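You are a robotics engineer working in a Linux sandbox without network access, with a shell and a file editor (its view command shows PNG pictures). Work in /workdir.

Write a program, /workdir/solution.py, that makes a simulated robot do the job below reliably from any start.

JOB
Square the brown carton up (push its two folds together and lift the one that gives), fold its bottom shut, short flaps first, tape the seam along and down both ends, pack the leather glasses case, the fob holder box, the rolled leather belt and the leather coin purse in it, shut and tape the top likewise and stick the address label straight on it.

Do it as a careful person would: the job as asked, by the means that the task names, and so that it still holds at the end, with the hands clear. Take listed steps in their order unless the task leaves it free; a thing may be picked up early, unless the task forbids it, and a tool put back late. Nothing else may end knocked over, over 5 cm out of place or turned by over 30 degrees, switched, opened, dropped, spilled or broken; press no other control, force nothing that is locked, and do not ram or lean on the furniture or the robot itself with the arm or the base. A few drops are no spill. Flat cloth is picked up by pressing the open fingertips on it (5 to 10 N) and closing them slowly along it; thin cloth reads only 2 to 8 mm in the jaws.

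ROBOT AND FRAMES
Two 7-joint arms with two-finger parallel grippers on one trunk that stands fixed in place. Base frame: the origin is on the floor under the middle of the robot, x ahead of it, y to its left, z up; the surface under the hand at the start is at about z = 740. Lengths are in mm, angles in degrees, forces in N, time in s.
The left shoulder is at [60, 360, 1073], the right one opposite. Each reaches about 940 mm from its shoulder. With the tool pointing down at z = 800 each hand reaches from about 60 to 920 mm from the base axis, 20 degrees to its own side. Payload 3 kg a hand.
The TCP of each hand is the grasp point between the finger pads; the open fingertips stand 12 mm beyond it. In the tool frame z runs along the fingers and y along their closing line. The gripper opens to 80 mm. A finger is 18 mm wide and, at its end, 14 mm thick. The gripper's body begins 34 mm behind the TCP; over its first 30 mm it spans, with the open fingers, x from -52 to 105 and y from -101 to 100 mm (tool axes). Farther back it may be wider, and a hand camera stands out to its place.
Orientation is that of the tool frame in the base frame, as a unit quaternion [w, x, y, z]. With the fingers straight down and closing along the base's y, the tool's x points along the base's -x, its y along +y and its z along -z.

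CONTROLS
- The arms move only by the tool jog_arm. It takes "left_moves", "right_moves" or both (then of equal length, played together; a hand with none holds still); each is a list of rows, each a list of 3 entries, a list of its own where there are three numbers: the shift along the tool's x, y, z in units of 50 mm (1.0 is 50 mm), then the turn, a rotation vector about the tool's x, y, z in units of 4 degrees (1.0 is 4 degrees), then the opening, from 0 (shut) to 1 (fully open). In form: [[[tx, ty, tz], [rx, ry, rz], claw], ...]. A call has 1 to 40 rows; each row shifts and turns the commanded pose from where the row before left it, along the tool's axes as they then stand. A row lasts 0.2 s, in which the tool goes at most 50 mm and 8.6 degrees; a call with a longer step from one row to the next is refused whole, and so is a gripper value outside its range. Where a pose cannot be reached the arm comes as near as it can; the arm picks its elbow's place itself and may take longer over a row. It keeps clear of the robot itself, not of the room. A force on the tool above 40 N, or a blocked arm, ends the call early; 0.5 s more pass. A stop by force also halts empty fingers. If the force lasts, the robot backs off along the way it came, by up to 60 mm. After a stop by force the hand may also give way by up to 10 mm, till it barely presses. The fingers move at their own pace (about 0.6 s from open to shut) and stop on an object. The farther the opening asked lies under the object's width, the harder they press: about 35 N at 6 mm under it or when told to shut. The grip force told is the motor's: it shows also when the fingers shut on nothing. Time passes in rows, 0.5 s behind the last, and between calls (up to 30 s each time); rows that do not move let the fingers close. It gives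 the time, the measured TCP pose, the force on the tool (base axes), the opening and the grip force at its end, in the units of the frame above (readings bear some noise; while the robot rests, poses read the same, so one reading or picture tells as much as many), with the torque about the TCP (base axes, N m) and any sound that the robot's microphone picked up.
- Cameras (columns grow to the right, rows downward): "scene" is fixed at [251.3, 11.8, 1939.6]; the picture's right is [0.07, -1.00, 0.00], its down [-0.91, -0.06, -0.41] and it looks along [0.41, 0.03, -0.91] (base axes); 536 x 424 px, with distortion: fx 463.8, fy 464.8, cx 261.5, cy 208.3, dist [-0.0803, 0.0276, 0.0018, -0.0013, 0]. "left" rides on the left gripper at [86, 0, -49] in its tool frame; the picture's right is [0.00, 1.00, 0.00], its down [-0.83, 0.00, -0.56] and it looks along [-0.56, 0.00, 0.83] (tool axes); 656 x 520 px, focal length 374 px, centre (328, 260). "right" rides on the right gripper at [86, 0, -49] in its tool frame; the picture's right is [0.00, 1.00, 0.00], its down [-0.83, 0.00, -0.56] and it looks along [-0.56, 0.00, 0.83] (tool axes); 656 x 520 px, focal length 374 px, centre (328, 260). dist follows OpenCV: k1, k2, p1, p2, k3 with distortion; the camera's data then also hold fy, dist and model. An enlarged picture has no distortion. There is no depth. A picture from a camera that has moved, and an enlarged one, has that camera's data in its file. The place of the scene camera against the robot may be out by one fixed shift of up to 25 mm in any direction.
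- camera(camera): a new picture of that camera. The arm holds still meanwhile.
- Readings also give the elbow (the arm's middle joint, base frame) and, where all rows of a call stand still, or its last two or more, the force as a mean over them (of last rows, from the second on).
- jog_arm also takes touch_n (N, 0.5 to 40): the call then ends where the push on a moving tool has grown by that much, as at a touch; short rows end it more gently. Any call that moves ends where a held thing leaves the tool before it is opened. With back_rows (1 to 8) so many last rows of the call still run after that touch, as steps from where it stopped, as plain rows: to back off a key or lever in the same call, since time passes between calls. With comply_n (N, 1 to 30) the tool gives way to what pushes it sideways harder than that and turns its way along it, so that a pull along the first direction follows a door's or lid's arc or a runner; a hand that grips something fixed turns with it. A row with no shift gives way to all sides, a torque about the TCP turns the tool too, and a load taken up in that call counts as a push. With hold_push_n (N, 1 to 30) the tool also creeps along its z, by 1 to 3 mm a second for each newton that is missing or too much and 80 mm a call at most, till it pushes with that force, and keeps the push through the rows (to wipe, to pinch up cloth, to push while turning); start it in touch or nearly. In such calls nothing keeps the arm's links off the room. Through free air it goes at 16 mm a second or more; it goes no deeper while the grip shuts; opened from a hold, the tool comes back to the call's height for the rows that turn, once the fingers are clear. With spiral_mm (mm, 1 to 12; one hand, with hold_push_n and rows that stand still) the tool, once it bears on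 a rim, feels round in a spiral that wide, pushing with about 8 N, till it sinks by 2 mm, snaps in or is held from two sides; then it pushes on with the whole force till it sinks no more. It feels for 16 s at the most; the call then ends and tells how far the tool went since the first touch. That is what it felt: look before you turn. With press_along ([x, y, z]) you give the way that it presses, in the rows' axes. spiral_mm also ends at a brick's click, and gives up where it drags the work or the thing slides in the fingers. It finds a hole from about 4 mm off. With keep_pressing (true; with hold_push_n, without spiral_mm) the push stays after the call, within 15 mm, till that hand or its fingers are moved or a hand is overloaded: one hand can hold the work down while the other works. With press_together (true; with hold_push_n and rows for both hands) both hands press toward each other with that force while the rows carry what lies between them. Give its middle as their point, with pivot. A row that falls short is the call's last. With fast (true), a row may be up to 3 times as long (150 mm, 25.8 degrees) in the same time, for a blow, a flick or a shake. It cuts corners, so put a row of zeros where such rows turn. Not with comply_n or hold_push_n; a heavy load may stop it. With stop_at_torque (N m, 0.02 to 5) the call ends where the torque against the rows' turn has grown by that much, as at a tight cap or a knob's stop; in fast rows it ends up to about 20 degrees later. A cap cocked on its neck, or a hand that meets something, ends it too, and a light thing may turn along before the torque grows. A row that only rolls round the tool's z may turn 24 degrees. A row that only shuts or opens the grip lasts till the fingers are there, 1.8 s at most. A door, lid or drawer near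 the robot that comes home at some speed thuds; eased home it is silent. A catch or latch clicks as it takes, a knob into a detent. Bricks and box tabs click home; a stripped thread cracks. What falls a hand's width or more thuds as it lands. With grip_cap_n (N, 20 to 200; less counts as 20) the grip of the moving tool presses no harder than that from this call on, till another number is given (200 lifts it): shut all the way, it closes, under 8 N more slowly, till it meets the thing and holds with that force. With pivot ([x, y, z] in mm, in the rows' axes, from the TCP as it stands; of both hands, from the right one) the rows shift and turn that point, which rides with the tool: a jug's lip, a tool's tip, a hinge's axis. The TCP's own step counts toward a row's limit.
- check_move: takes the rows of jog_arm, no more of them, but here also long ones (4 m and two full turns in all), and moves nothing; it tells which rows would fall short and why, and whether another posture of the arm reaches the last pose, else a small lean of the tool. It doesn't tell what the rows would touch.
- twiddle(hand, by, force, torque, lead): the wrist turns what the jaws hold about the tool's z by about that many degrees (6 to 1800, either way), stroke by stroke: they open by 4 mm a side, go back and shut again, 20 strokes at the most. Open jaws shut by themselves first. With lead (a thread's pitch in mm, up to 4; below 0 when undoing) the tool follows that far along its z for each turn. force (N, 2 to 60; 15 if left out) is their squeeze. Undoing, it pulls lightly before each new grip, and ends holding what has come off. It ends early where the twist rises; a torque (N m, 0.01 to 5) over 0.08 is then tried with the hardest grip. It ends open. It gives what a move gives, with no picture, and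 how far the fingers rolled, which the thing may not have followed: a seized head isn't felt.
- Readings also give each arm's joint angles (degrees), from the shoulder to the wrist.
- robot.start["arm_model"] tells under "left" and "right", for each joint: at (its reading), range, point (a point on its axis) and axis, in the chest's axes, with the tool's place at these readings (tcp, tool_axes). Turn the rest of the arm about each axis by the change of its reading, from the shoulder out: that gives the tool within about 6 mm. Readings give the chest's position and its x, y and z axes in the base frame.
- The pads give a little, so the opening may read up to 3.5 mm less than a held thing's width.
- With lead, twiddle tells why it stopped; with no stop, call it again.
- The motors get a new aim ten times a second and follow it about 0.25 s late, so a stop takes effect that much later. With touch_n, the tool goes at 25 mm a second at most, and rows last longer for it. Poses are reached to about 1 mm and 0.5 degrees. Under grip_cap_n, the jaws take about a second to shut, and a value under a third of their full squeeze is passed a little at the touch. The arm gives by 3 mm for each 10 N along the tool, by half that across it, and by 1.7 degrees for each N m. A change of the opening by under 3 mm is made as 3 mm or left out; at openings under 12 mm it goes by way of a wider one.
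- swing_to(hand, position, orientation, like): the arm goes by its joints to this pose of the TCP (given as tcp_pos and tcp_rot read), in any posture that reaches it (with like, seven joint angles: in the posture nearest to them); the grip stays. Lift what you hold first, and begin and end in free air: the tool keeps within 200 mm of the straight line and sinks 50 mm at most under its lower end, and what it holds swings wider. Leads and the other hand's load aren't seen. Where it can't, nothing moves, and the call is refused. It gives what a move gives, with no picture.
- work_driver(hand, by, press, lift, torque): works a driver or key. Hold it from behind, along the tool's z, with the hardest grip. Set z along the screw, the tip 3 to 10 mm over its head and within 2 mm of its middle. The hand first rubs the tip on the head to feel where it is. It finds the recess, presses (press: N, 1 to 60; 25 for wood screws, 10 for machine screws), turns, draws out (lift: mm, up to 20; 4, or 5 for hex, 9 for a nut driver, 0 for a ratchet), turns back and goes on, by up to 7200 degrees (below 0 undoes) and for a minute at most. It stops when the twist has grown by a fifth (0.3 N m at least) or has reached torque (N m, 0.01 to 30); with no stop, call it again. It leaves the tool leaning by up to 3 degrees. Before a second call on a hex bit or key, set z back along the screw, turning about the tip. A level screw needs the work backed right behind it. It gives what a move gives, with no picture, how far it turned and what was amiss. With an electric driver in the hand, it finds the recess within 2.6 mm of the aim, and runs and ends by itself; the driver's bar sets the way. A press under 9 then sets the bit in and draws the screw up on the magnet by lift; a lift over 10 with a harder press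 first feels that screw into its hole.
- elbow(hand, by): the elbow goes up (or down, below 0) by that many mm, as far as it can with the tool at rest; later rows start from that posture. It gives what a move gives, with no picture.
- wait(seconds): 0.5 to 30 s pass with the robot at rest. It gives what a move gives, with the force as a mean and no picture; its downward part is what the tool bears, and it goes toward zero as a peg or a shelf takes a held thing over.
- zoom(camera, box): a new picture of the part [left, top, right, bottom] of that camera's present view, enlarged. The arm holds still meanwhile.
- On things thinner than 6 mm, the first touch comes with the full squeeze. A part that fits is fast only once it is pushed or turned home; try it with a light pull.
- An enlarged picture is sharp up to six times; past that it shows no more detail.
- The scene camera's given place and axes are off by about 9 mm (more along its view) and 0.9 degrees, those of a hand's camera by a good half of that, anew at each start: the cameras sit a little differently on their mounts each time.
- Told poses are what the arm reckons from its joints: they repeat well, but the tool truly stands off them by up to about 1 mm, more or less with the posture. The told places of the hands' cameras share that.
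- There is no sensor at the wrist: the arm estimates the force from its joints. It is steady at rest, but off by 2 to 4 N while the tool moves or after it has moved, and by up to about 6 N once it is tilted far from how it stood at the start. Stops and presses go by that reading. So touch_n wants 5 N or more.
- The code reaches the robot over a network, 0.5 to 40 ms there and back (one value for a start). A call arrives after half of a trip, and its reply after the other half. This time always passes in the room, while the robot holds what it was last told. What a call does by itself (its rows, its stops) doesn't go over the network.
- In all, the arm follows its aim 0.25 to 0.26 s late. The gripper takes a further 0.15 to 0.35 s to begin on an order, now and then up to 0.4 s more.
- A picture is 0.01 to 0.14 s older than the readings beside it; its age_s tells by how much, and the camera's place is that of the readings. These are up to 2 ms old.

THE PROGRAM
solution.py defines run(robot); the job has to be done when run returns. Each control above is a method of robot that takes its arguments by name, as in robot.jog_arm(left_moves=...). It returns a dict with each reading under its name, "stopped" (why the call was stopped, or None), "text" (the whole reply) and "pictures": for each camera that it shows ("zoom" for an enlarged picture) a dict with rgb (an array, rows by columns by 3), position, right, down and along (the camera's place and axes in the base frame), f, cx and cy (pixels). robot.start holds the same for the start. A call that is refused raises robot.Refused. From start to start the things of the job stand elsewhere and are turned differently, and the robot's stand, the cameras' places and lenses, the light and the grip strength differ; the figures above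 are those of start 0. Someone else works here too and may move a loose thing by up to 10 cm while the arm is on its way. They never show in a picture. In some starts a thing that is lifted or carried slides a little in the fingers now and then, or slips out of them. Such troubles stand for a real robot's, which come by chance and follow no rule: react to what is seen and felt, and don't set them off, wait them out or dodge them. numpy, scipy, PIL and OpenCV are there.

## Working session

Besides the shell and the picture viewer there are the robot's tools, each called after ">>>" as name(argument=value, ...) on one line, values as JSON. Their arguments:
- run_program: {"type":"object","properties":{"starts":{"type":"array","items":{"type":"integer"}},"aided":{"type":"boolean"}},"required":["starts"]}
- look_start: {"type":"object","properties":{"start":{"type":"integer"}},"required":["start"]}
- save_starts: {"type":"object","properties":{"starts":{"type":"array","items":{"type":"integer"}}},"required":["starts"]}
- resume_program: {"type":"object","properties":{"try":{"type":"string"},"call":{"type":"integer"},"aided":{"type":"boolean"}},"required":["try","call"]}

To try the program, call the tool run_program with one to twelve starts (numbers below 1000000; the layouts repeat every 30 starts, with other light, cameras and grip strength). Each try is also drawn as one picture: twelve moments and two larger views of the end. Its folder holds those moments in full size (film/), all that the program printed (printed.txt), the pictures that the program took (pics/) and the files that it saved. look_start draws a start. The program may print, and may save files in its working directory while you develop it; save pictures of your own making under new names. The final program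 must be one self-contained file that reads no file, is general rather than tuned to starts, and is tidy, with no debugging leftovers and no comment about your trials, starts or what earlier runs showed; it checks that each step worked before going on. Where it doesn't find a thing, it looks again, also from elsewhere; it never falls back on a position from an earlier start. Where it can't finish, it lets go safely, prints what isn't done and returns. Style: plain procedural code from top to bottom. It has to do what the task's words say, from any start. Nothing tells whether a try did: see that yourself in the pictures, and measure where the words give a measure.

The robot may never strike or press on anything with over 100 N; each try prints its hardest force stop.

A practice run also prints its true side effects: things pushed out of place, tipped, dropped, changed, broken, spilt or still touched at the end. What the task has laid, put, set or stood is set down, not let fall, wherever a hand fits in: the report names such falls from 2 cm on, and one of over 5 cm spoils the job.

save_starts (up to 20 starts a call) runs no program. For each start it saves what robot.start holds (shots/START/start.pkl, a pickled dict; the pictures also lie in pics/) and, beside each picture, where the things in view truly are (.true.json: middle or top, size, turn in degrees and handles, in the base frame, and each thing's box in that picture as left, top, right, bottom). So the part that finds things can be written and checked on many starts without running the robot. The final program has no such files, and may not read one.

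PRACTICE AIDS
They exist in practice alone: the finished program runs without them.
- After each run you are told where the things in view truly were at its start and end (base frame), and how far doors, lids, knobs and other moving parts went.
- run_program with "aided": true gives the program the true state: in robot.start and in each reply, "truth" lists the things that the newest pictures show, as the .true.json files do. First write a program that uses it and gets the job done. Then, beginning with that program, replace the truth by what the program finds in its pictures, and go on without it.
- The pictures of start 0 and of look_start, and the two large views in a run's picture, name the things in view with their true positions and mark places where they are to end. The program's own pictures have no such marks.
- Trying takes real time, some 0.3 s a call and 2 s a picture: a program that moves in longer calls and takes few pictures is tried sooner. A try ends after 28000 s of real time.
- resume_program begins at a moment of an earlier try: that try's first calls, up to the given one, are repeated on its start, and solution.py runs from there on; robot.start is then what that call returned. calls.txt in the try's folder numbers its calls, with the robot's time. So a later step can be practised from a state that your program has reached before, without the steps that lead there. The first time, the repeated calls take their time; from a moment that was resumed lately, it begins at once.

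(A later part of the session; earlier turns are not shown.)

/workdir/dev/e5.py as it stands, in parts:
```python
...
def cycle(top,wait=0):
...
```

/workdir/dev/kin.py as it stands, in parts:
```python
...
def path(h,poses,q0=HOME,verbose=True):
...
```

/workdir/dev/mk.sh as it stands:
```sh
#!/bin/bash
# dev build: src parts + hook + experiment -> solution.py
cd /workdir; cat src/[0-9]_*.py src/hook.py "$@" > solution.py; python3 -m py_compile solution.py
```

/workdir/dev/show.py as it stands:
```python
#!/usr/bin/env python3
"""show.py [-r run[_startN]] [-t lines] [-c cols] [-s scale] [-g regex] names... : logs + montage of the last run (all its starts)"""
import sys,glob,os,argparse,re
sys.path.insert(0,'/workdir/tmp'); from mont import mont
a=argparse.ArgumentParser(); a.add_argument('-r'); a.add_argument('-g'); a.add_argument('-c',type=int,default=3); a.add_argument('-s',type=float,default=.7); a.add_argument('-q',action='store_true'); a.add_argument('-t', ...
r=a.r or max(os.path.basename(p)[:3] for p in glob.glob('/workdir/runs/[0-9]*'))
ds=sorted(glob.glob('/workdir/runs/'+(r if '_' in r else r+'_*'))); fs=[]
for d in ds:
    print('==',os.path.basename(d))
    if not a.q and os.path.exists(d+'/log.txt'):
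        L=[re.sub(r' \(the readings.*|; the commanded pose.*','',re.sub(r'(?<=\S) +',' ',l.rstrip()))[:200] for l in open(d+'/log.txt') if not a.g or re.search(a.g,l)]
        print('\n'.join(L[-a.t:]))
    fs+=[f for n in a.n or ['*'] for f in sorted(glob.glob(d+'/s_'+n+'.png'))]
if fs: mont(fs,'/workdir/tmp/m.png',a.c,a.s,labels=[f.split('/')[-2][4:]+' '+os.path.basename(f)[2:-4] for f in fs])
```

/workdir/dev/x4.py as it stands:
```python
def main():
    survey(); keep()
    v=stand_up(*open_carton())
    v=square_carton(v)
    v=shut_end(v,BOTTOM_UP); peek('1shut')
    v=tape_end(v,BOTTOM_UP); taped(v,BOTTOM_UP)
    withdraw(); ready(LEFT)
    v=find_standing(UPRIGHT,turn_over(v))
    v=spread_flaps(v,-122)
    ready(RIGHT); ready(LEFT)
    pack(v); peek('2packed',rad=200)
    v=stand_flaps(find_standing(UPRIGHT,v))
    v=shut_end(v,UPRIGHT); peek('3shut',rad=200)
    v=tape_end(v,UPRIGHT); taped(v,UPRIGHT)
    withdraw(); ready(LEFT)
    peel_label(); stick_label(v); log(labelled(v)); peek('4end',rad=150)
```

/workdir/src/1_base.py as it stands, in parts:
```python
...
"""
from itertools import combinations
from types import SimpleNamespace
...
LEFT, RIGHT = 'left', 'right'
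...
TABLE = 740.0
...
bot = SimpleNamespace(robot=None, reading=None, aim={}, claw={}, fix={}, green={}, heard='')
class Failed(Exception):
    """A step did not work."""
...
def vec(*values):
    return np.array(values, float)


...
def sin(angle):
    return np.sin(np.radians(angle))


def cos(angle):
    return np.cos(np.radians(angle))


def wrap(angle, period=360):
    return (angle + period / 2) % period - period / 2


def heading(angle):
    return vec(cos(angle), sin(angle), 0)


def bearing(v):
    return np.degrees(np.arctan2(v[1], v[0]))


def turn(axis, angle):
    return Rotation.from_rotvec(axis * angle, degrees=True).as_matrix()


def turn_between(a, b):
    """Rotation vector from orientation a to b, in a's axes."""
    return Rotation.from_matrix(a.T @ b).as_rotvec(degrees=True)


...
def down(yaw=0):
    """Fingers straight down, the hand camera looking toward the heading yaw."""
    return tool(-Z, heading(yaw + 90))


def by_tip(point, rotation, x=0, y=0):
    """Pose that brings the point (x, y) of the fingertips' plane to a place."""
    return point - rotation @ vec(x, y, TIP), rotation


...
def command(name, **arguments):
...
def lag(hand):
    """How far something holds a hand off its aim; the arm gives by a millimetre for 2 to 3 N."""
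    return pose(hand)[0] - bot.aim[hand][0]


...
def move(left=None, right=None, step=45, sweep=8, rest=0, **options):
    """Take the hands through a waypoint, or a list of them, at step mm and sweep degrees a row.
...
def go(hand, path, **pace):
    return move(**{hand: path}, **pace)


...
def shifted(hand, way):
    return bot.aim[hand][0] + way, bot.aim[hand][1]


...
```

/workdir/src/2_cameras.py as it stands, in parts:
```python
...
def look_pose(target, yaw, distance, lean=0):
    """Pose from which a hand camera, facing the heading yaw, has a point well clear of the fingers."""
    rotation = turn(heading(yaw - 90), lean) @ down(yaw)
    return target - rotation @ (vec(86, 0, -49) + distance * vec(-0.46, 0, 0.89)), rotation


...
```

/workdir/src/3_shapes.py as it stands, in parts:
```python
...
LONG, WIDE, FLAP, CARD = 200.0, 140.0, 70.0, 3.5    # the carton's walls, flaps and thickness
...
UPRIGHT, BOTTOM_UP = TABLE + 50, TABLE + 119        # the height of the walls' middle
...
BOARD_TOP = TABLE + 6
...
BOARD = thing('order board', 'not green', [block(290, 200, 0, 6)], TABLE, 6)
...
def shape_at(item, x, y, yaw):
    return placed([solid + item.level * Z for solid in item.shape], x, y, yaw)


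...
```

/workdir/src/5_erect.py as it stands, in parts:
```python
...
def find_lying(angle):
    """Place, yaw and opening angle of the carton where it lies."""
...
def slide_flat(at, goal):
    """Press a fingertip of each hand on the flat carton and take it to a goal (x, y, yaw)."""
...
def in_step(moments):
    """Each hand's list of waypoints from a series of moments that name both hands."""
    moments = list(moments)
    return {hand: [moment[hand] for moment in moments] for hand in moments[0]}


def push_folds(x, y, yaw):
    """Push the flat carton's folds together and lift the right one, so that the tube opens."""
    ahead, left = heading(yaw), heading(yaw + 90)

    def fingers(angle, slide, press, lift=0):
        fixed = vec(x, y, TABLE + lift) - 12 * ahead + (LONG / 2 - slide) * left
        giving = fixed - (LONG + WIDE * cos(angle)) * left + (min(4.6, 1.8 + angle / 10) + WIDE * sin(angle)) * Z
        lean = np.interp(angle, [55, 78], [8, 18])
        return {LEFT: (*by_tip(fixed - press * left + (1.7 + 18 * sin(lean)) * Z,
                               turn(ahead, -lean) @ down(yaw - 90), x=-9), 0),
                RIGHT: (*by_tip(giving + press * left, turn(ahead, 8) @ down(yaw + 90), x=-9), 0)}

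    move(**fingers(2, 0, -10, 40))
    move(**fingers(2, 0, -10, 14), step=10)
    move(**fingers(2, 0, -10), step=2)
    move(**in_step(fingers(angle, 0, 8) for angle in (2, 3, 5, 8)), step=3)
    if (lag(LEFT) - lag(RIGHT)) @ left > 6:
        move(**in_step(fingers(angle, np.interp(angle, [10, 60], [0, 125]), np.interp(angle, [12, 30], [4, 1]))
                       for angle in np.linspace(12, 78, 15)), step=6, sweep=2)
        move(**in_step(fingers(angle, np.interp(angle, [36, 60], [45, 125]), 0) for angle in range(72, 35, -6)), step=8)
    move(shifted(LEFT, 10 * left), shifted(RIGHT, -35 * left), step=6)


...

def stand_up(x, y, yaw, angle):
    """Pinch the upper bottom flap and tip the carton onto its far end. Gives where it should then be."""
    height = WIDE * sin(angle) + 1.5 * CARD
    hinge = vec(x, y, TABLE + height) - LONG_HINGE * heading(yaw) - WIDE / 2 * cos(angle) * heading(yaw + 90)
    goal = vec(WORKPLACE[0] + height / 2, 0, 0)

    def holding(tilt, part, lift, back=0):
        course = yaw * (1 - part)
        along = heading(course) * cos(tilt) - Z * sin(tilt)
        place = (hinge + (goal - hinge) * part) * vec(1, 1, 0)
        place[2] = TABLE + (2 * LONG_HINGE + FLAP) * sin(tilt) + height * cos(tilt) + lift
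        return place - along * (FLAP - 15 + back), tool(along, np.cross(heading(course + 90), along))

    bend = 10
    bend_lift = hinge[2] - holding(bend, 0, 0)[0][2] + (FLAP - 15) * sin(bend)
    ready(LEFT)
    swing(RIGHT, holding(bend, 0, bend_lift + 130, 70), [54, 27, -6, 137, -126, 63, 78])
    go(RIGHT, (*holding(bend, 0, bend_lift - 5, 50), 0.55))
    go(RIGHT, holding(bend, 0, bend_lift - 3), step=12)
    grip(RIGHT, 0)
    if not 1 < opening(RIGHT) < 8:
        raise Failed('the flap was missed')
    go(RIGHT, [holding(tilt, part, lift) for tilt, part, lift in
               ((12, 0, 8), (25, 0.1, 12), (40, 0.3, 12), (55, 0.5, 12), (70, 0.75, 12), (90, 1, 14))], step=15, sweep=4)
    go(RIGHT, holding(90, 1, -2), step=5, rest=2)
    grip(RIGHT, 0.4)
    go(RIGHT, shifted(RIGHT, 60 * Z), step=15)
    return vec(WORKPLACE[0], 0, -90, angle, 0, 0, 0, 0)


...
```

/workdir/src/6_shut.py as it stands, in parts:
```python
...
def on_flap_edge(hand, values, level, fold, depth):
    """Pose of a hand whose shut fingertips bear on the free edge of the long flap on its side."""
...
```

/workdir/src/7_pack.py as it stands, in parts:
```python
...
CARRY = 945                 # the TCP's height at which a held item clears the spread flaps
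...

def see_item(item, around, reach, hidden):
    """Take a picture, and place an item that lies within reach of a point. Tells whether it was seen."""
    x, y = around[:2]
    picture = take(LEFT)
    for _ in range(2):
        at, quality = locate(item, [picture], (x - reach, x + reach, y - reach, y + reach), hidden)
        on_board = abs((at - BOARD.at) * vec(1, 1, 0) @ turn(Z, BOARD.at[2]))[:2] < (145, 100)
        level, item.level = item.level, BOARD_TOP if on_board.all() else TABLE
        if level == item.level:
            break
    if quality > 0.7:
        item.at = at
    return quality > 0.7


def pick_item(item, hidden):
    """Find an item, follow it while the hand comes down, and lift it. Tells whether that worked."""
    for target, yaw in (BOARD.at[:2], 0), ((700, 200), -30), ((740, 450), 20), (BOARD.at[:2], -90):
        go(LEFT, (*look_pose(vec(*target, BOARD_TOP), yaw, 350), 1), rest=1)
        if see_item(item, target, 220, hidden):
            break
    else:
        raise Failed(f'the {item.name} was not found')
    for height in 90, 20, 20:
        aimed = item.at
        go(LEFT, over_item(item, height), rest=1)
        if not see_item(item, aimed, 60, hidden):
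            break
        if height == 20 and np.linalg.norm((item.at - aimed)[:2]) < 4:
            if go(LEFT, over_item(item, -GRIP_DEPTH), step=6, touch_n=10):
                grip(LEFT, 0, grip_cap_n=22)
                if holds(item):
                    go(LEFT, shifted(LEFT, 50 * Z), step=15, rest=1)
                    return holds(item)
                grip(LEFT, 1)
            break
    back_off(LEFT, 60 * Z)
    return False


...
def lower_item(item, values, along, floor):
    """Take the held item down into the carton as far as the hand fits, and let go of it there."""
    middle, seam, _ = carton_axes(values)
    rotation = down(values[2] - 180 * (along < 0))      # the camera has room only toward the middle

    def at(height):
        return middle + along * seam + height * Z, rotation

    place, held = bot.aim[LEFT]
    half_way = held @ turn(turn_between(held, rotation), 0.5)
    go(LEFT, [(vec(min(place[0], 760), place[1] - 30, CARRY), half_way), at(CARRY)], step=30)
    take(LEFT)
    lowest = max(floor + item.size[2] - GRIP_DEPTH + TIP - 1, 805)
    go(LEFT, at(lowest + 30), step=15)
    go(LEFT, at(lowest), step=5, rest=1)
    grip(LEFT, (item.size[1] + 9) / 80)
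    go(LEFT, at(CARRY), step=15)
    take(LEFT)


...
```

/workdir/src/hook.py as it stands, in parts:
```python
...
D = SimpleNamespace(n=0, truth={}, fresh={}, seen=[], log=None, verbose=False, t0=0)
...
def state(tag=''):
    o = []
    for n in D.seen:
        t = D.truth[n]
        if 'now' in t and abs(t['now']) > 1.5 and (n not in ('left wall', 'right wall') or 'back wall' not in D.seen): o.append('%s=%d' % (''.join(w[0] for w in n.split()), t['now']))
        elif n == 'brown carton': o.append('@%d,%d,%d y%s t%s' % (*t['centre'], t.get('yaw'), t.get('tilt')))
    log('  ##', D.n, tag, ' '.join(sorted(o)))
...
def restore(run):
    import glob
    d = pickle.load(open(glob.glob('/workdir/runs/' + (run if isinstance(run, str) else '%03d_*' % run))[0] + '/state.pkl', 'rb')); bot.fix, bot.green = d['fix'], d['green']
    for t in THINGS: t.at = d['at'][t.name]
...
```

```bash
cd /workdir; head -24 runs/091_start6/log.txt | cut -c1-140; head -12 runs/096_start6/log.txt | cut -c1-140
```

```text
  see 28 order board [738.2 344.7  -1.3] q1.7 err [-1.8 -0.3 -0.3]
  see 28 tape gun [ 727.1 -249.2   -0.5] q1.5 err [-0.9 -0.2  0.5]
  see 33 lying [708.   82.9 -22.8   3. ] q1.6 err [-2.  -1.1  0.2  1. ]
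36 slide_flat:589 l (740 158 760) e(1 -0 5) F(-4 0 10) o0 
36 slide_flat:589 r (667 -14 764) e(-1 -0 5) F(-1 -4 10) o0 
37 slide_flat:590 l (614 182 761) e(2 -0 6) F(4 1 9) o0 
37 slide_flat:590 r (614 -6 764) e(2 -1 5) F(3 -5 8) o0 
  see 43 lying [614.4 103.8  -1.1   3.3] q1.6 err [-95.6  19.8  21.9   1.3]
  see 55 lying [608.3 -23.4   1.8   3.8] q1.6 err [-1.7 -0.4 -0.2  1.8]
58 slide_flat:589 l (606 58 760) e(-0 -1 5) F(-3 -0 10) o0 
58 slide_flat:589 r (611 -129 764) e(-0 -0 5) F(-1 -2 10) o0 
59 slide_flat:590 l (613 179 760) e(1 -3 5) F(1 -6 10) o0 
59 slide_flat:590 r (613 -7 764) e(1 -2 5) F(2 -5 9) o0 
  see 65 lying [613.2  98.8  -0.3   3.4] q1.6 err [  3.2 121.8  -2.3   1.4]
  see 77 lying [610.9 -27.1   0.3   4. ] q1.6 err [-2.1 -0.1  0.3  2. ]
80 slide_flat:589 l (611 55 760) e(0 0 5) F(-3 3 10) o0 
80 slide_flat:589 r (611 -132 764) e(-0 0 5) F(-1 -1 11) o0 
81 slide_flat:590 l (614 181 760) e(2 -1 5) F(2 -3 9) o0 
81 slide_flat:590 r (613 -6 764) e(1 -1 5) F(2 -5 10) o0 
  see 87 lying [613.3  97.6  -0.6   3. ] q1.6 err [  0.3 124.6  -0.6   1. ]
91 push_folds:615 l (603 208 755) e(0 8 -0) F(-0 15 1) o0 
91 push_folds:615 r (599 -151 774) e(0 -8 -1) F(3 -14 -0) o0 
92 push_folds:616 l (603 87 758) e(2 3 2) F(-0 6 3) o0 
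92 push_folds:616 r (599 -169 893) e(1 -3 1) F(2 -6 1) o0 
  see 28 order board [737.9 344.8  -1.4] q1.8 err [-2.1 -0.2 -0.4]
  see 28 tape gun [ 726.6 -249.    -0. ] q1.5 err [-1.4  0.   1. ]
  see 33 lying [707.6  83.5 -22.6   2.5] q1.7 err [-2.4 -0.5  0.4  0.5]
36 slide_flat:600 l (740 159 760) e(1 0 5) F(-1 2 9) o0 
36 slide_flat:600 r (668 -13 764) e(0 0 5) F(-2 -4 10) o0 
37 slide_flat:601 l (614 182 760) e(2 -0 6) F(2 1 10) o0 
37 slide_flat:601 r (614 -6 764) e(2 -0 5) F(7 -3 7) o0 
  see 43 lying [615.4 104.8  -1.1   2.9] q1.6 err [-94.6  20.8  21.9   0.9]
47 push_folds:626 l (606 215 755) e(1 8 0) F(-0 16 2) o0 
47 push_folds:626 r (600 -145 772) e(1 -9 -1) F(4 -17 0) o0 
48 push_folds:628 l (604 94 758) e(1 3 2) F(1 7 2) o0 
48 push_folds:628 r (599 -161 893) e(1 -2 1) F(1 -7 3) o0 
```

```bash
cd /workdir; python3 - <<'E'
import sys; sys.path.insert(0,'tmp'); from sub import sub
s=open('src/5_erect.py').read()
a=s.index('def push_folds'); b=s.index('def stand_up')
s=s[:a]+'''def push_folds(x, y, yaw, height):
    """Push the flat carton's folds together and lift the right one, met at a height, so that the tube opens."""
    ahead, left = heading(yaw), heading(yaw + 90)

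    def fingers(angle, slide, press, lift=0):
        fixed = vec(x, y, TABLE + lift) - 12 * ahead + (LONG / 2 - slide) * left
        giving = fixed - (LONG + WIDE * cos(angle)) * left + (height + WIDE * (sin(angle) - sin(2))) * Z
        lean = np.interp(angle, [55, 78], [8, 18])
        return {LEFT: (*by_tip(fixed - press * left + (1.5 + 18 * sin(lean)) * Z,
                               turn(ahead, -lean) @ down(yaw - 90), x=-9), 0),
                RIGHT: (*by_tip(giving + press * left, turn(ahead, 8) @ down(yaw + 90), x=-9), 0)}

    def arc(*angles):
        return in_step(fingers(angle, np.interp(angle, [10, 60], [0, 125]), np.interp(angle, [8, 12, 30], [8, 4, 1]))
                       for angle in angles)

    def squeeze():
        return (lag(LEFT) - lag(RIGHT)) @ left

    move(**fingers(2, 0, -10, 40))
    move(**fingers(2, 0, -10, 14), step=10)
    move(**in_step([fingers(2, 0, -10), fingers(2, 0, -4)]), step=2)
    move(**arc(2), step=1)
    move(**arc(3, 5, 8), step=3)
    if squeeze() > 6:
        move(**arc(12, 17, 22, 26, 31), step=6, sweep=2)
        if squeeze() < 9:
            move(**arc(*np.linspace(36, 78, 10)), step=6, sweep=2)
            move(**in_step(fingers(angle, np.interp(angle, [36, 60], [45, 125]), 0) for angle in range(72, 35, -6)), step=8)
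        else:
            move(**arc(26, 17, 8, 3), step=6)
    move(shifted(LEFT, 12 * left), shifted(RIGHT, -35 * left), step=6)


def open_carton():
    """Bring the flat carton between the board and the tape gun, and open it where it lies."""
    goal = vec(612, min(shape_at(BOARD, *BOARD.at)[0][:, 1].min() - 36, 200) - LONG / 2, 0)
    angle, heights = 2, cycle((8.4, 7.3, 9.5))
    for _ in range(12):
        values = find_lying(angle)
        if values[3] > 16:
            return values
        if (abs(values[:3] - goal) > (10, 6, 3)).any():
            slide_flat(values[:3], goal)
        else:
            push_folds(*values[:3], next(heights))
            angle = 32
    raise Failed('the carton did not open')


'''+s[b:]
open('src/5_erect.py','w').write(s)
sub('src/1_base.py','from itertools import combinations','from itertools import combinations, cycle')
sub('src/7_pack.py','''def see_item(''','''def cross_over(goal):
    """Take the left hand between board and carton at carrying height, turning it the way that its wrist allows."""
    (x, y, z), rotation = bot.aim[LEFT]
    yaws = [wrap(bearing(-axes[:, 0]) + 80) - 80 for axes in (rotation, goal[1])]
    between = (vec(x, y, z) + goal[0]) / 2
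    go(LEFT, [(vec(x, y, max(z, CARRY - 60)), rotation),
              (vec(min(between[0], 760), max(y, between[1]) - 30, max(between[2], CARRY)), down(np.mean(yaws))), goal],
       step=30, rest=1)


def see_item(''')
sub('src/7_pack.py',"""        go(LEFT, (*look_pose(vec(*target, BOARD_TOP), yaw, 350), 1), rest=1)
""","""        cross_over((*look_pose(vec(*target, BOARD_TOP), yaw, 350), 1))
""")
sub('src/7_pack.py',"""    place, held = bot.aim[LEFT]
    half_way = held @ turn(turn_between(held, rotation), 0.5)
    go(LEFT, [(vec(min(place[0], 760), place[1] - 30, CARRY), half_way), at(CARRY)], step=30)
""","""    cross_over(at(CARRY))
""")
E
dev/mk.sh dev/x4.py
```

```text
(no output)
```

>>> run_program(starts=[0,2,3,6,7], aided=true)

```text
start 0: the program ran to its end; ended at 319 s after 154 calls; force stops 0; side effects: none; picture: runs/098_start0/film.png
truly, at the start (base frame, mm): leather glasses case middle [831.0, 333.0, 761.0], turned -95.0 degrees; brown carton inside top [676.0, 53.0, 813.0], turned -82.0 degrees; fob holder box middle [736.0, 336.0, 763.0], turned -88.0 degrees; rolled leather belt middle [642.0, 389.0, 760.0], turned 118.0 degrees; leather coin purse middle [642.0, 289.0, 757.0], turned -4.0 degrees; address label middle [746.0, -430.0, 815.0], turned -55.0 degrees; brown carton back bottom flap middle [653.0, -91.0, 751.0], turned to 0.0 degrees (shut 90.0, open 0.0); brown carton back wall middle [736.0, -80.0, 751.0], turned to 178.0 degrees (shut 90.0, open 0.0); red tape gun middle [732.0, -251.0, 769.0], turned 1.0 degrees; brown carton front bottom flap middle [634.0, 47.0, 742.0], turned to 0.0 degrees (shut 90.0, open 0.0); brown carton left bottom flap middle [634.0, 78.0, 748.0], turned to 0.0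 degrees (shut 90.0, open 0.0); brown carton back top flap middle [819.0, -68.0, 751.0], turned to 0.0 degrees (shut 90.0, open 0.0); brown carton left wall middle [713.0, 89.0, 748.0], turned to 2.0 degrees (shut 90.0, open 0.0)
truly, at the end (base frame, mm): brown carton middle [649.0, 42.0, 859.0], turned 177.0 degrees; leather glasses case middle [831.0, 333.0, 761.0], turned -95.0 degrees; brown carton inside top [645.0, -30.0, 901.0], turned 177.0 degrees; fob holder box middle [736.0, 336.0, 763.0], turned -88.0 degrees; rolled leather belt middle [642.0, 389.0, 760.0], turned 118.0 degrees; leather coin purse middle [642.0, 289.0, 757.0], turned -4.0 degrees; address label middle [746.0, -430.0, 815.0], turned -55.0 degrees; red tape gun middle [728.0, -251.0, 769.0], turned -1.0 degrees; brown carton back wall middle [639.0, -101.0, 859.0], turned to 91.5 degrees (shut 90.0, open 0.0); label feeder middle [767.0, -415.0, 777.0], turned -55.0 degrees; brown carton back top flap middle [639.0, -101.0, 775.0], turned to 0.9 degrees (shut 90.0, open 0.0); brown carton back bottom flap middle [640.0, -79.0, 935.0], turned to 39.4 degrees (shut 90.0, open 0.0); brown carton left bottom flap middle [710.0, -32.0, 905.0], turned to 87.6 degrees (shut 90.0, open 0.0); brown carton right bottom flap middle [577.0, -27.0, 905.0], turned to 87.2 degrees (shut 90.0, open 0.0); brown carton right wall middle [542.0, -25.0, 859.0], turned to 88.5 degrees (shut 90.0, open 0.0); brown carton right top flap middle [542.0, -25.0, 779.0], turned to 0.3 degrees (shut 90.0, open 0.0)
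truly, parts that move: brown carton back bottom flap turns from 90 (shut) to 0 (open) degrees: 0 at the start, -6.9 to 90.3 on the way, 39.4 at the end; brown carton back wall turns from 90 (shut) to 0 (open) degrees: 178 at the start, 45 to 178 on the way, 91.5 at the end; brown carton front bottom flap turns from 90 (shut) to 0 (open) degrees: 0 at the start, -5 to 90.3 on the way, 45.6 at the end; brown carton left bottom flap turns from 90 (shut) to 0 (open) degrees: 0 at the start, 0 to 119.3 on the way, 87.6 at the end; brown carton back top flap turns from 90 (shut) to 0 (open) degrees: 0 at the start, 0 to 1.8 on the way, 0.9 at the end; brown carton left wall turns from 90 (shut) to 0 (open) degrees: 2 at the start, 2 to 135 on the way, 88.5 at the end; brown carton left top flap turns from 90 (shut) to 0 (open) degrees: 0 at the start, -0.1 to 0 on the way, -0.1 at the end; brown carton front top flap turns from 90 (shut) to 0 (open) degrees: 0 at the start, -0.3 to 2.9 on the way, 0.7 at the end

start 2: the program ran to its end; ended at 659 s after 306 calls; force stops 1, the hardest at 41 N; side effects: carton front top is still touched; picture: runs/098_start2/film.png
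truly, at the start (base frame, mm): brown carton middle [706.0, 116.0, 742.0], turned -86.0 degrees; leather glasses case middle [825.0, 345.0, 761.0], turned -94.0 degrees; brown carton inside top [665.0, 113.0, 813.0], turned -86.0 degrees; fob holder box middle [730.0, 346.0, 763.0], turned -87.0 degrees; rolled leather belt middle [636.0, 398.0, 760.0], turned 119.0 degrees; leather coin purse middle [637.0, 298.0, 757.0], turned -3.0 degrees; address label middle [809.0, -433.0, 815.0], turned -95.0 degrees; brown carton back bottom flap middle [633.0, -30.0, 751.0], turned to 0.0 degrees (shut 90.0, open 0.0); brown carton back wall middle [717.0, -24.0, 751.0], turned to 178.0 degrees (shut 90.0, open 0.0); red tape gun middle [730.0, -269.0, 769.0], turned 7.0 degrees; brown carton back top flap middle [800.0, -18.0, 751.0], turned to 0.0 degrees (shut 90.0, open 0.0); brown carton front bottom flap middle [623.0, 110.0, 742.0], turned to 0.0 degrees (shut 90.0, open 0.0); brown carton left bottom flap middle [625.0, 140.0, 748.0], turned to 0.0 degrees (shut 90.0, open 0.0); brown carton left wall middle [704.0, 146.0, 748.0], turned to 2.0 degrees (shut 90.0, open 0.0); brown carton front top flap middle [790.0, 122.0, 742.0], turned to 0.0 degrees (shut 90.0, open 0.0); order board middle [730.0, 346.0, 743.0], turned -91.0 degrees
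truly, at the end (base frame, mm): brown carton middle [650.0, 27.0, 790.0], turned 1.0 degrees; leather glasses case middle [644.0, -45.0, 762.0], turned -178.0 degrees; fob holder box middle [605.0, -45.0, 794.0], turned -179.0 degrees; rolled leather belt middle [693.0, -44.0, 791.0], turned 166.0 degrees; leather coin purse middle [695.0, -43.0, 816.0], turned 1.0 degrees; address label middle [809.0, -433.0, 815.0], turned -95.0 degrees; brown carton back wall middle [652.0, -116.0, 790.0], turned to 90.1 degrees (shut 90.0, open 0.0); brown carton front top flap middle [650.0, 11.0, 870.0], turned to 27.8 degrees (shut 90.0, open 0.0); brown carton back top flap middle [652.0, -103.0, 871.0], turned to 21.9 degrees (shut 90.0, open 0.0); brown carton back bottom flap middle [652.0, -81.0, 742.0], turned to 90.1 degrees (shut 90.0, open 0.0); brown carton right top flap middle [717.0, -43.0, 838.0], turned to 83.5 degrees (shut 90.0, open 0.0); brown carton left top flap middle [585.0, -46.0, 838.0], turned to 83.6 degrees (shut 90.0, open 0.0); brown carton right bottom flap middle [717.0, -43.0, 745.0], turned to 89.7 degrees (shut 90.0, open 0.0); brown carton left bottom flap middle [585.0, -46.0, 745.0], turned to 89.7 degrees (shut 90.0, open 0.0); brown carton right wall middle [753.0, -43.0, 790.0], turned to 89.9 degrees (shut 90.0, open 0.0); brown carton left wall middle [549.0, -46.0, 790.0], turned to 89.9 degrees (shut 90.0, open 0.0)
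truly, parts that move: brown carton back bottom flap turns from 90 (shut) to 0 (open) degrees: 0 at the start, -7 to 90.3 on the way, 90.1 at the end; brown carton back wall turns from 90 (shut) to 0 (open) degrees: 178 at the start, 45 to 178 on the way, 90.1 at the end; brown carton back top flap turns from 90 (shut) to 0 (open) degrees: 0 at the start, -113.9 to 90.3 on the way, 21.9 at the end; brown carton front bottom flap turns from 90 (shut) to 0 (open) degrees: 0 at the start, -5.2 to 90.3 on the way, 90.1 at the end; brown carton left bottom flap turns from 90 (shut) to 0 (open) degrees: 0 at the start, 0 to 119.8 on the way, 89.7 at the end; brown carton left wall turns from 90 (shut) to 0 (open) degrees: 2 at the start, 2 to 135 on the way, 89.9 at the end; brown carton front top flap turns from 90 (shut) to 0 (open) degrees: 0 at the start, -113.5 to 28.1 on the way, 27.8 at the end; brown carton left top flap turns from 90 (shut) to 0 (open) degrees: 0 at the start, -0.2 to 107.5 on the way, 83.6 at the end

start 3: the program ran to its end; ended at 739 s after 338 calls; force stops 1, the hardest at 42 N; side effects: carton front top is still touched; picture: runs/098_start3/film.png
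truly, at the start (base frame, mm): brown carton middle [689.0, 90.0, 742.0], turned -87.0 degrees; leather glasses case middle [827.0, 321.0, 761.0], turned -96.0 degrees; brown carton inside top [647.0, 88.0, 813.0], turned -87.0 degrees; fob holder box middle [732.0, 326.0, 763.0], turned -89.0 degrees; rolled leather belt middle [639.0, 380.0, 760.0], turned 117.0 degrees; leather coin purse middle [637.0, 280.0, 757.0], turned -5.0 degrees; address label middle [771.0, -415.0, 815.0], turned -105.0 degrees; brown carton back bottom flap middle [613.0, -54.0, 751.0], turned to 0.0 degrees (shut 90.0, open 0.0); brown carton back wall middle [697.0, -49.0, 751.0], turned to 178.0 degrees (shut 90.0, open 0.0); red tape gun middle [739.0, -256.0, 769.0], turned -5.0 degrees; brown carton front bottom flap middle [605.0, 85.0, 742.0], turned to 0.0 degrees (shut 90.0, open 0.0); brown carton back top flap middle [781.0, -45.0, 751.0], turned to 0.0 degrees (shut 90.0, open 0.0); brown carton left bottom flap middle [607.0, 116.0, 748.0], turned to 0.0 degrees (shut 90.0, open 0.0); order board middle [732.0, 326.0, 743.0], turned -93.0 degrees; brown carton left wall middle [687.0, 120.0, 748.0], turned to 2.0 degrees (shut 90.0, open 0.0); label feeder middle [796.0, -422.0, 777.0], turned -105.0 degrees
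truly, at the end (base frame, mm): brown carton middle [644.0, 28.0, 790.0], turned 1.0 degrees; leather glasses case middle [638.0, -47.0, 762.0], turned -178.0 degrees; fob holder box middle [599.0, -46.0, 794.0], turned -179.0 degrees; rolled leather belt middle [689.0, -47.0, 791.0], turned 164.0 degrees; leather coin purse middle [690.0, -43.0, 816.0], turned 2.0 degrees; address label middle [771.0, -415.0, 815.0], turned -105.0 degrees; brown carton back wall middle [646.0, -116.0, 790.0], turned to 90.1 degrees (shut 90.0, open 0.0); brown carton front top flap middle [644.0, 10.0, 869.0], turned to 29.0 degrees (shut 90.0, open 0.0); brown carton back top flap middle [646.0, -103.0, 871.0], turned to 21.9 degrees (shut 90.0, open 0.0); brown carton back bottom flap middle [646.0, -80.0, 742.0], turned to 90.0 degrees (shut 90.0, open 0.0); brown carton right top flap middle [711.0, -43.0, 838.0], turned to 83.7 degrees (shut 90.0, open 0.0); brown carton left top flap middle [579.0, -46.0, 838.0], turned to 83.8 degrees (shut 90.0, open 0.0); brown carton right bottom flap middle [711.0, -43.0, 745.0], turned to 89.7 degrees (shut 90.0, open 0.0); brown carton right wall middle [747.0, -42.0, 790.0], turned to 89.9 degrees (shut 90.0, open 0.0); brown carton left bottom flap middle [579.0, -46.0, 745.0], turned to 89.7 degrees (shut 90.0, open 0.0); brown carton left wall middle [543.0, -46.0, 790.0], turned to 89.9 degrees (shut 90.0, open 0.0)
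truly, parts that move: brown carton back bottom flap turns from 90 (shut) to 0 (open) degrees: 0 at the start, -6.9 to 90.3 on the way, 90 at the end; brown carton back wall turns from 90 (shut) to 0 (open) degrees: 178 at the start, 45 to 178 on the way, 90.1 at the end; brown carton front bottom flap turns from 90 (shut) to 0 (open) degrees: 0 at the start, -4 to 90.3 on the way, 90.1 at the end; brown carton back top flap turns from 90 (shut) to 0 (open) degrees: 0 at the start, -114.1 to 90.3 on the way, 21.9 at the end; brown carton left bottom flap turns from 90 (shut) to 0 (open) degrees: 0 at the start, 0 to 121.3 on the way, 89.7 at the end; brown carton left wall turns from 90 (shut) to 0 (open) degrees: 2 at the start, 2 to 135 on the way, 89.9 at the end; brown carton left top flap turns from 90 (shut) to 0 (open) degrees: 0 at the start, -0.1 to 107.5 on the way, 83.8 at the end; brown carton front top flap turns from 90 (shut) to 0 (open) degrees: 0 at the start, -112.6 to 29 on the way, 29 at the end

start 6: the program ran to its end; ended at 824 s after 378 calls; force stops 0; side effects: order label is still touched; picture: runs/098_start6/film.png
truly, at the start (base frame, mm): brown carton middle [710.0, 84.0, 742.0], turned -113.0 degrees; leather glasses case middle [835.0, 342.0, 761.0], turned -94.0 degrees; brown carton inside top [671.0, 100.0, 813.0], turned -113.0 degrees; fob holder box middle [740.0, 345.0, 763.0], turned -87.0 degrees; rolled leather belt middle [646.0, 397.0, 760.0], turned 119.0 degrees; leather coin purse middle [647.0, 297.0, 757.0], turned -3.0 degrees; address label middle [788.0, -418.0, 815.0], turned -120.0 degrees; brown carton right bottom flap middle [570.0, -42.0, 744.0], turned to -0.0 degrees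 (shut 90.0, open 0.0); brown carton back bottom flap middle [578.0, -13.0, 751.0], turned to 0.0 degrees (shut 90.0, open 0.0); brown carton back wall middle [656.0, -45.0, 751.0], turned to 178.0 degrees (shut 90.0, open 0.0); order board middle [740.0, 345.0, 743.0], turned -91.0 degrees; brown carton left bottom flap middle [648.0, 142.0, 748.0], turned to 0.0 degrees (shut 90.0, open 0.0); brown carton back top flap middle [733.0, -78.0, 751.0], turned to 0.0 degrees (shut 90.0, open 0.0); brown carton front bottom flap middle [632.0, 116.0, 742.0], turned to 0.0 degrees (shut 90.0, open 0.0); brown carton left wall middle [721.0, 111.0, 748.0], turned to 2.0 degrees (shut 90.0, open 0.0); red tape gun middle [728.0, -249.0, 769.0], turned -1.0 degrees
truly, at the end (base frame, mm): brown carton middle [647.0, 45.0, 790.0], turned -2.0 degrees; address label middle [676.0, -328.0, 983.0], turned -112.0 degrees; red tape gun middle [731.0, -251.0, 769.0], turned -1.0 degrees; brown carton back top flap middle [643.0, -63.0, 838.0], turned to 90.3 degrees (shut 90.0, open 0.0); brown carton back wall middle [641.0, -99.0, 790.0], turned to 90.1 degrees (shut 90.0, open 0.0); label feeder middle [810.0, -431.0, 777.0], turned -120.0 degrees; brown carton left top flap middle [578.0, -24.0, 834.0], turned to 90.0 degrees (shut 90.0, open 0.0); brown carton right top flap middle [710.0, -29.0, 834.0], turned to 90.0 degrees (shut 90.0, open 0.0); brown carton front top flap middle [645.0, 9.0, 838.0], turned to 90.3 degrees (shut 90.0, open 0.0); brown carton left wall middle [542.0, -23.0, 790.0], turned to 89.9 degrees (shut 90.0, open 0.0); brown carton right wall middle [746.0, -31.0, 790.0], turned to 89.9 degrees (shut 90.0, open 0.0); order board middle [740.0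, 345.0, 743.0], turned -91.0 degrees
truly, parts that move: brown carton right bottom flap turns from 90 (shut) to 0 (open) degrees: -0 at the start, -0 to 116.7 on the way, 89.7 at the end; brown carton back bottom flap turns from 90 (shut) to 0 (open) degrees: 0 at the start, -6.8 to 90.3 on the way, 90 at the end; brown carton back wall turns from 90 (shut) to 0 (open) degrees: 178 at the start, 45 to 178 on the way, 90.1 at the end; brown carton left bottom flap turns from 90 (shut) to 0 (open) degrees: 0 at the start, 0 to 117.4 on the way, 89.7 at the end; brown carton back top flap turns from 90 (shut) to 0 (open) degrees: 0 at the start, -112.7 to 90.3 on the way, 90.3 at the end; brown carton front bottom flap turns from 90 (shut) to 0 (open) degrees: 0 at the start, -4.8 to 90.3 on the way, 90 at the end; brown carton left wall turns from 90 (shut) to 0 (open) degrees: 2 at the start, 2 to 135 on the way, 89.9 at the end; brown carton left top flap turns from 90 (shut) to 0 (open) degrees: 0 at the start, -0.1 to 107.4 on the way, 90 at the end

start 7: the program ran to its end; ended at 660 s after 306 calls; force stops 1, the hardest at 42 N; side effects: carton front top is still touched; picture: runs/098_start7/film.png
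truly, at the start (base frame, mm): leather glasses case middle [829.0, 329.0, 761.0], turned -89.0 degrees; brown carton inside top [706.0, 83.0, 813.0], turned -105.0 degrees; fob holder box middle [734.0, 322.0, 763.0], turned -82.0 degrees; rolled leather belt middle [636.0, 365.0, 760.0], turned 124.0 degrees; leather coin purse middle [646.0, 265.0, 757.0], turned 2.0 degrees; address label middle [775.0, -399.0, 815.0], turned -99.0 degrees; red tape gun middle [732.0, -248.0, 769.0], turned -2.0 degrees; brown carton right bottom flap middle [626.0, -72.0, 744.0], turned to -0.0 degrees (shut 90.0, open 0.0); brown carton right wall middle [703.0, -93.0, 744.0], turned to 2.0 degrees (shut 90.0, open 0.0); brown carton back bottom flap middle [630.0, -42.0, 751.0], turned to 0.0 degrees (shut 90.0, open 0.0); brown carton back wall middle [711.0, -64.0, 751.0], turned to 178.0 degrees (shut 90.0, open 0.0); brown carton right top flap middle [780.0, -113.0, 744.0], turned to -0.0 degrees (shut 90.0, open 0.0); brown carton back top flap middle [792.0, -85.0, 751.0], turned to 0.0 degrees (shut 90.0, open 0.0); label feeder middle [801.0, -403.0, 777.0], turned -99.0 degrees; brown carton left bottom flap middle [678.0, 121.0, 748.0], turned to 0.0 degrees (shut 90.0, open 0.0); brown carton front bottom flap middle [666.0, 93.0, 742.0], turned to 0.0 degrees (shut 90.0, open 0.0)
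truly, at the end (base frame, mm): brown carton middle [644.0, 31.0, 790.0], turned 1.0 degrees; leather glasses case middle [636.0, -43.0, 762.0], turned -179.0 degrees; fob holder box middle [596.0, -43.0, 794.0], turned -179.0 degrees; rolled leather belt middle [682.0, -45.0, 791.0], turned 171.0 degrees; leather coin purse middle [682.0, -40.0, 816.0], turned 2.0 degrees; address label middle [775.0, -399.0, 815.0], turned -99.0 degrees; brown carton back wall middle [645.0, -113.0, 790.0], turned to 90.1 degrees (shut 90.0, open 0.0); brown carton front top flap middle [644.0, 13.0, 869.0], turned to 28.7 degrees (shut 90.0, open 0.0); brown carton back top flap middle [645.0, -100.0, 871.0], turned to 22.0 degrees (shut 90.0, open 0.0); brown carton back bottom flap middle [645.0, -77.0, 742.0], turned to 90.1 degrees (shut 90.0, open 0.0); brown carton right top flap middle [711.0, -41.0, 838.0], turned to 83.7 degrees (shut 90.0, open 0.0); brown carton left top flap middle [578.0, -42.0, 838.0], turned to 83.8 degrees (shut 90.0, open 0.0); brown carton right bottom flap middle [711.0, -41.0, 745.0], turned to 89.7 degrees (shut 90.0, open 0.0); brown carton right wall middle [746.0, -40.0, 790.0], turned to 89.9 degrees (shut 90.0, open 0.0); brown carton left bottom flap middle [578.0, -42.0, 745.0], turned to 89.7 degrees (shut 90.0, open 0.0); brown carton left wall middle [543.0, -42.0, 790.0], turned to 89.9 degrees (shut 90.0, open 0.0)
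truly, parts that move: brown carton right bottom flap turns from 90 (shut) to 0 (open) degrees: -0 at the start, -0 to 118.5 on the way, 89.7 at the end; brown carton right wall turns from 90 (shut) to 0 (open) degrees: 2 at the start, 2 to 135 on the way, 89.9 at the end; brown carton back bottom flap turns from 90 (shut) to 0 (open) degrees: 0 at the start, -7.2 to 90.3 on the way, 90.1 at the end; brown carton back wall turns from 90 (shut) to 0 (open) degrees: 178 at the start, 45 to 178 on the way, 90.1 at the end; brown carton right top flap turns from 90 (shut) to 0 (open) degrees: -0 at the start, -1.5 to 94.5 on the way, 83.7 at the end; brown carton back top flap turns from 90 (shut) to 0 (open) degrees: 0 at the start, -113.3 to 90.3 on the way, 22 at the end; brown carton left bottom flap turns from 90 (shut) to 0 (open) degrees: 0 at the start, 0 to 118.2 on the way, 89.7 at the end; brown carton front bottom flap turns from 90 (shut) to 0 (open) degrees: 0 at the start, -4.7 to 90.3 on the way, 90.1 at the end
```

```bash
cd /workdir; python3 dev/show.py -t 9 -s 0.5 -c 5 fail 4end 2packed
```

```text
== 098_start0
  ## 139 1shut @649,42,859 y177.0 t90 bbf=39 bw=91 fbf=45 lbf=87 rbf=87
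  see 144 tape gun [ 731.2 -250.2 1.3] q1.8 err [-0.8 0.8 0.3]
  see 146 tape gun [ 731.4 -250.4 1.2] q1.8 err [-0.6 0.6 0.2]
  see 148 tape gun [ 732. -250.4 1. ] q1.8 err [0. 0.6 0. ]
  ! 153 ['stopped in row 5 (right hand): the held thing left the tool
  FAIL pick_gun:912 [ 20 31 -10 123 9 1 -178] [ 693.9 -267.8 844.6] F [-0.8 -0.1 1.4]
FAILED stopped in row 5 (right hand): the held thing left the tool
  ## 154 fail @649,42,859 y177.0 t90 bbf=39 bw=91 lbf=87 rbf=87
real s 313 robot s 318 calls 154
== 098_start2
291 fold_short_flaps:799 l (535 -37 848) e(2 -0 3) F(0 -2 3) o80
292 fold_short_flaps:800 r (770 -68 848) e(-0 0 4) F(1 1 5) o80
295 fold_short_flaps:804 l (649 -7 846) e(-0 -0 3) F(-7 3 7) o80
300 fold_long_flaps:844 r (694 -41 854) e(1 -2 5) F(1 -1 10) o0
  ! 305 ['stopped in row 26 (left hand): the force on the tool passed its limit at 41 N
  FAIL fold_long_flaps:849 [ 16 32 13 103 32 35 -86] [657.4 2. 912.6] F [-0.9 0. 3.2]
FAILED stopped in row 26 (left hand): the force on the tool passed its limit at 41 N
  ## 306 fail @650,27,790 y1.0 t90 bbf=90 btf=21 bw=90 ftf=27 lbf=89 ltf=83 rbf=89 rtf=83
real s 686 robot s 659 calls 306
== 098_start3
324 fold_short_flaps:800 r (771 -72 849) e(0 1 4) F(-2 -1 10) o80
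327 fold_short_flaps:804 l (650 -12 846) e(-1 -1 3) F(-6 -0 5) o80
330 fold_long_flaps:841 r (695 -72 903) e(1 -1 3) F(-1 -0 5) o0
332 fold_long_flaps:844 r (695 -46 855) e(1 -2 6) F(-2 -3 10) o0
  ! 337 ['stopped in row 26 (left hand): the force on the tool passed its limit at 42 N
  FAIL fold_long_flaps:849 [ 18 32 12 102 32 36 -87] [658.9 -4.1 913.9] F [ 2.1 -1.4 3.7]
FAILED stopped in row 26 (left hand): the force on the tool passed its limit at 42 N
  ## 338 fail @643,28,790 y1.0 t90 bbf=90 btf=21 bw=90 ftf=29 lbf=89 ltf=83 rbf=89 rtf=83
real s 753 robot s 739 calls 338
== 098_start6
  taped 361 True [65 62 62 61 64 67 67 68 65 67 72 64 73 92 90 87]
  see 366 address label [ 785.5 -418.2 -29.6] q1.8 err [-2.5 -0.2 0.4]
  see 369 address label [ 787.4 -418.2 -29.5] q1.7 err [-0.6 -0.2 0.5]
  see 371 address label [ 787.2 -418.8 -29.8] q1.7 err [-0.8 -0.8 0.2]
  ! 377 ['right hand out of reach, approached as far as the arm can: row 3 (row 3: joint 5, 6 at its end (1 is at the shoulder); short by 18.0 mm and 7.0 degrees)']
  FAIL stick_label:1247 [ 38 24 -28 101 163 -33 -42] [ 632.4 -309.1 989.9] F [ 2.6 -1.4 -1. ]
FAILED a pose was out of reach
  ## 378 fail @647,45,790 y-2.0 t90 bbf=90 btf=90 bw=90 ftf=90 ltf=90 rtf=90
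real s 884 robot s 824 calls 378
== 098_start7
291 fold_short_flaps:799 l (537 -33 848) e(2 0 3) F(1 -1 -0) o80
292 fold_short_flaps:800 r (771 -69 848) e(-0 -0 4) F(-0 1 8) o80
295 fold_short_flaps:804 l (652 -6 846) e(-0 -0 3) F(-6 0 8) o80
300 fold_long_flaps:844 r (695 -41 854) e(1 -2 5) F(-1 -2 11) o0
  ! 305 ['stopped in row 26 (left hand): the force on the tool passed its limit at 42 N
  FAIL fold_long_flaps:849 [ 16 32 13 102 31 36 -86] [659. 1.2 913.8] F [-1.3 -0.3 2.8]
FAILED stopped in row 26 (left hand): the force on the tool passed its limit at 42 N
  ## 306 fail @644,31,790 y1.0 t90 bbf=90 btf=22 bw=90 ftf=28 lbf=89 ltf=83 rbf=89 rtf=83
real s 684 robot s 660 calls 306
```

```bash
cd /workdir; grep -h 'standing' runs/098_start6/log.txt | tail -6 | cut -c1-150; grep -h 'standing' runs/098_start2/log.txt | tail -4| cut -c1-150; grep -h 'see\|!' runs/098_start3/log.txt | sed -n '14,60p' | cut -c1-110 | grep -v 'err \[.[01]\.\|err \[[01]\.'
cat > dev/x3.py <<'E'
def main():
    restore('098_start2')
    v=vec(651,-35,1,90,0,0,0,0)
    def stroke(hand, folds, press=3): return [on_flap_edge(hand, v, UPRIGHT, fold, press) for fold in folds]
    bot.aim[RIGHT]=stroke(RIGHT,[90],8)[0][:2]
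    def see(tag): command('camera',camera='scene'); state(tag)
    for w in 0,0,0,30,30,60,120:
        for _ in range(w//30): command('wait',seconds=30)
        go(RIGHT, stroke(RIGHT, [75, 60, 45, 30], -2) + stroke(RIGHT, [25], -25), step=10,rest=2); see(w)
        r=D.truth['back top flap']['now']
        go(RIGHT,stroke(RIGHT,[r],-12),step=10); go(RIGHT, stroke(RIGHT, np.linspace(r,90,7)) + stroke(RIGHT, [90], 8), step=4, rest=1)
E
dev/mk.sh dev/x3.py
```

```text
  see 194 standing [646 -35   0  90   2   1   1   0] q1.6 err [-0.9 -0.4] yaw -0.4 ang 90 bb=90 fb=90
  see 204 standing [645 -34  -1  90 -60   1 -57   0] q1.6 err [-1.2  0.5] yaw -0.0 ang 90 bb=90 bt=-56 fb=90 ft=-57
  see 277 standing [646 -34  -1  90 -60   0 -57   0] q1.6 err [-0.8  0.8] yaw -0.1 ang 90 bb=90 bt=-56 fb=90 ft=-57
  see 286 standing [646 -34   0  90  -2   0  -3   0] q1.6 err [-1.2 -0.6] yaw -0.3 ang 90 bb=90 bt=-2 fb=90 ft=-3
  see 312 standing [642 -34   0  90  30  90  32  90] q1.7 err [-1.6 -1.1] yaw -0.1 ang 90 bb=90 bt=29 fb=90 ft=30 lb=89 lt=84 rt=84
  see 353 standing [643 -27  -2  90  90  90  87  90] q1.6 err [-1.4 -0.4] yaw -0.4 ang 90 bt=90 fb=90 ft=90 lb=89 lt=90 rt=90
  see 194 standing [649 -36   0  93   1   0   0   0] q1.6 err [ 0.2 -0.9] yaw 0.1 ang 87 fb=90 lb=89
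  see 204 standing [649 -36   0  93 -58   1 -56   0] q1.6 err [0.4 1.3] yaw 0.1 ang 87 bb=90 bt=-57 fb=90 ft=-56
  see 277 standing [650 -36   0  93 -59  -1 -56   0] q1.6 err [1.  0.3] yaw 0.2 ang 87 bb=90 bt=-57 fb=90 ft=-56
  see 286 standing [650 -37   2  93  -4  -1  -6   0] q1.6 err [ 0.1 -0.4] yaw 0.5 ang 87 bb=90 bt=-4 fb=90 ft=-5
  ! 167 ['heard: snap']
  ! 172 ["stopped in row 12 (right hand): touch; the commanded pose now lies on the row's line, as far along a
  see 257 belt [635.5 381.5   0. ] q1.4 err [-3.5  1.5  0. ]
  see 273 coin purse [634.6 280.   -4.5] q1.6 err [-2.4 -0.   0.5]
  ! 337 ['stopped in row 26 (left hand): the force on the tool passed its limit at 42 N (the readings are from
```

>>> resume_program(try="098_start2", call=300, aided=true)

```text
start 2: the program ran to its end; ended at 961 s after 36 calls; force stops 0; side effects: carton back top is still touched; picture: runs/099_start2/film.png
truly, at the start (base frame, mm): brown carton middle [706.0, 116.0, 742.0], turned -86.0 degrees; leather glasses case middle [825.0, 345.0, 761.0], turned -94.0 degrees; brown carton inside top [665.0, 113.0, 813.0], turned -86.0 degrees; fob holder box middle [730.0, 346.0, 763.0], turned -87.0 degrees; rolled leather belt middle [636.0, 398.0, 760.0], turned 119.0 degrees; leather coin purse middle [637.0, 298.0, 757.0], turned -3.0 degrees; address label middle [809.0, -433.0, 815.0], turned -95.0 degrees; brown carton back bottom flap middle [633.0, -30.0, 751.0], turned to 0.0 degrees (shut 90.0, open 0.0); brown carton back wall middle [717.0, -24.0, 751.0], turned to 178.0 degrees (shut 90.0, open 0.0); red tape gun middle [730.0, -269.0, 769.0], turned 7.0 degrees; brown carton back top flap middle [800.0, -18.0, 751.0], turned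 to 0.0 degrees (shut 90.0, open 0.0); brown carton front bottom flap middle [623.0, 110.0, 742.0], turned to 0.0 degrees (shut 90.0, open 0.0); brown carton left bottom flap middle [625.0, 140.0, 748.0], turned to 0.0 degrees (shut 90.0, open 0.0); brown carton left wall middle [704.0, 146.0, 748.0], turned to 2.0 degrees (shut 90.0, open 0.0); brown carton front top flap middle [790.0, 122.0, 742.0], turned to 0.0 degrees (shut 90.0, open 0.0); order board middle [730.0, 346.0, 743.0], turned -91.0 degrees
truly, at the end (base frame, mm): brown carton middle [642.0, 47.0, 790.0], turned 3.0 degrees; leather glasses case middle [643.0, -27.0, 762.0], turned -177.0 degrees; brown carton inside top [646.0, -24.0, 748.0], turned 3.0 degrees; fob holder box middle [604.0, -27.0, 794.0], turned -177.0 degrees; rolled leather belt middle [691.0, -25.0, 791.0], turned 168.0 degrees; leather coin purse middle [694.0, -23.0, 816.0], turned 3.0 degrees; address label middle [809.0, -433.0, 815.0], turned -95.0 degrees; brown carton right top flap middle [716.0, -22.0, 834.0], turned to 89.8 degrees (shut 90.0, open 0.0); brown carton back top flap middle [655.0, -60.0, 838.0], turned to 90.2 degrees (shut 90.0, open 0.0); brown carton back wall middle [657.0, -96.0, 790.0], turned to 92.8 degrees (shut 90.0, open 0.0); brown carton front top flap middle [642.0, 51.0, 874.0], turned to -5.5 degrees (shut 90.0, open 0.0); brown carton left top flap middle [583.0, -27.0, 834.0], turned to 89.8 degrees (shut 90.0, open 0.0); brown carton right bottom flap middle [716.0, -22.0, 745.0], turned to 89.7 degrees (shut 90.0, open 0.0); brown carton back bottom flap middle [655.0, -60.0, 742.0], turned to 90.0 degrees (shut 90.0, open 0.0); brown carton front bottom flap middle [644.0, 12.0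, 742.0], turned to 90.0 degrees (shut 90.0, open 0.0); brown carton left bottom flap middle [583.0, -27.0, 745.0], turned to 89.7 degrees (shut 90.0, open 0.0)
truly, parts that move: brown carton back bottom flap turns from 90 (shut) to 0 (open) degrees: 0 at the start, -7 to 90.3 on the way, 90 at the end; brown carton back wall turns from 90 (shut) to 0 (open) degrees: 178 at the start, 45 to 178 on the way, 92.8 at the end; brown carton back top flap turns from 90 (shut) to 0 (open) degrees: 0 at the start, -113.9 to 90.3 on the way, 90.2 at the end; brown carton front bottom flap turns from 90 (shut) to 0 (open) degrees: 0 at the start, -5.2 to 90.3 on the way, 90 at the end; brown carton left bottom flap turns from 90 (shut) to 0 (open) degrees: 0 at the start, 0 to 119.8 on the way, 89.7 at the end; brown carton left wall turns from 90 (shut) to 0 (open) degrees: 2 at the start, 2 to 135 on the way, 87.2 at the end; brown carton front top flap turns from 90 (shut) to 0 (open) degrees: 0 at the start, -113.5 to 17.5 on the way, -5.5 at the end; brown carton left top flap turns from 90 (shut) to 0 (open) degrees: 0 at the start, -0.2 to 107.5 on the way, 89.8 at the end
```

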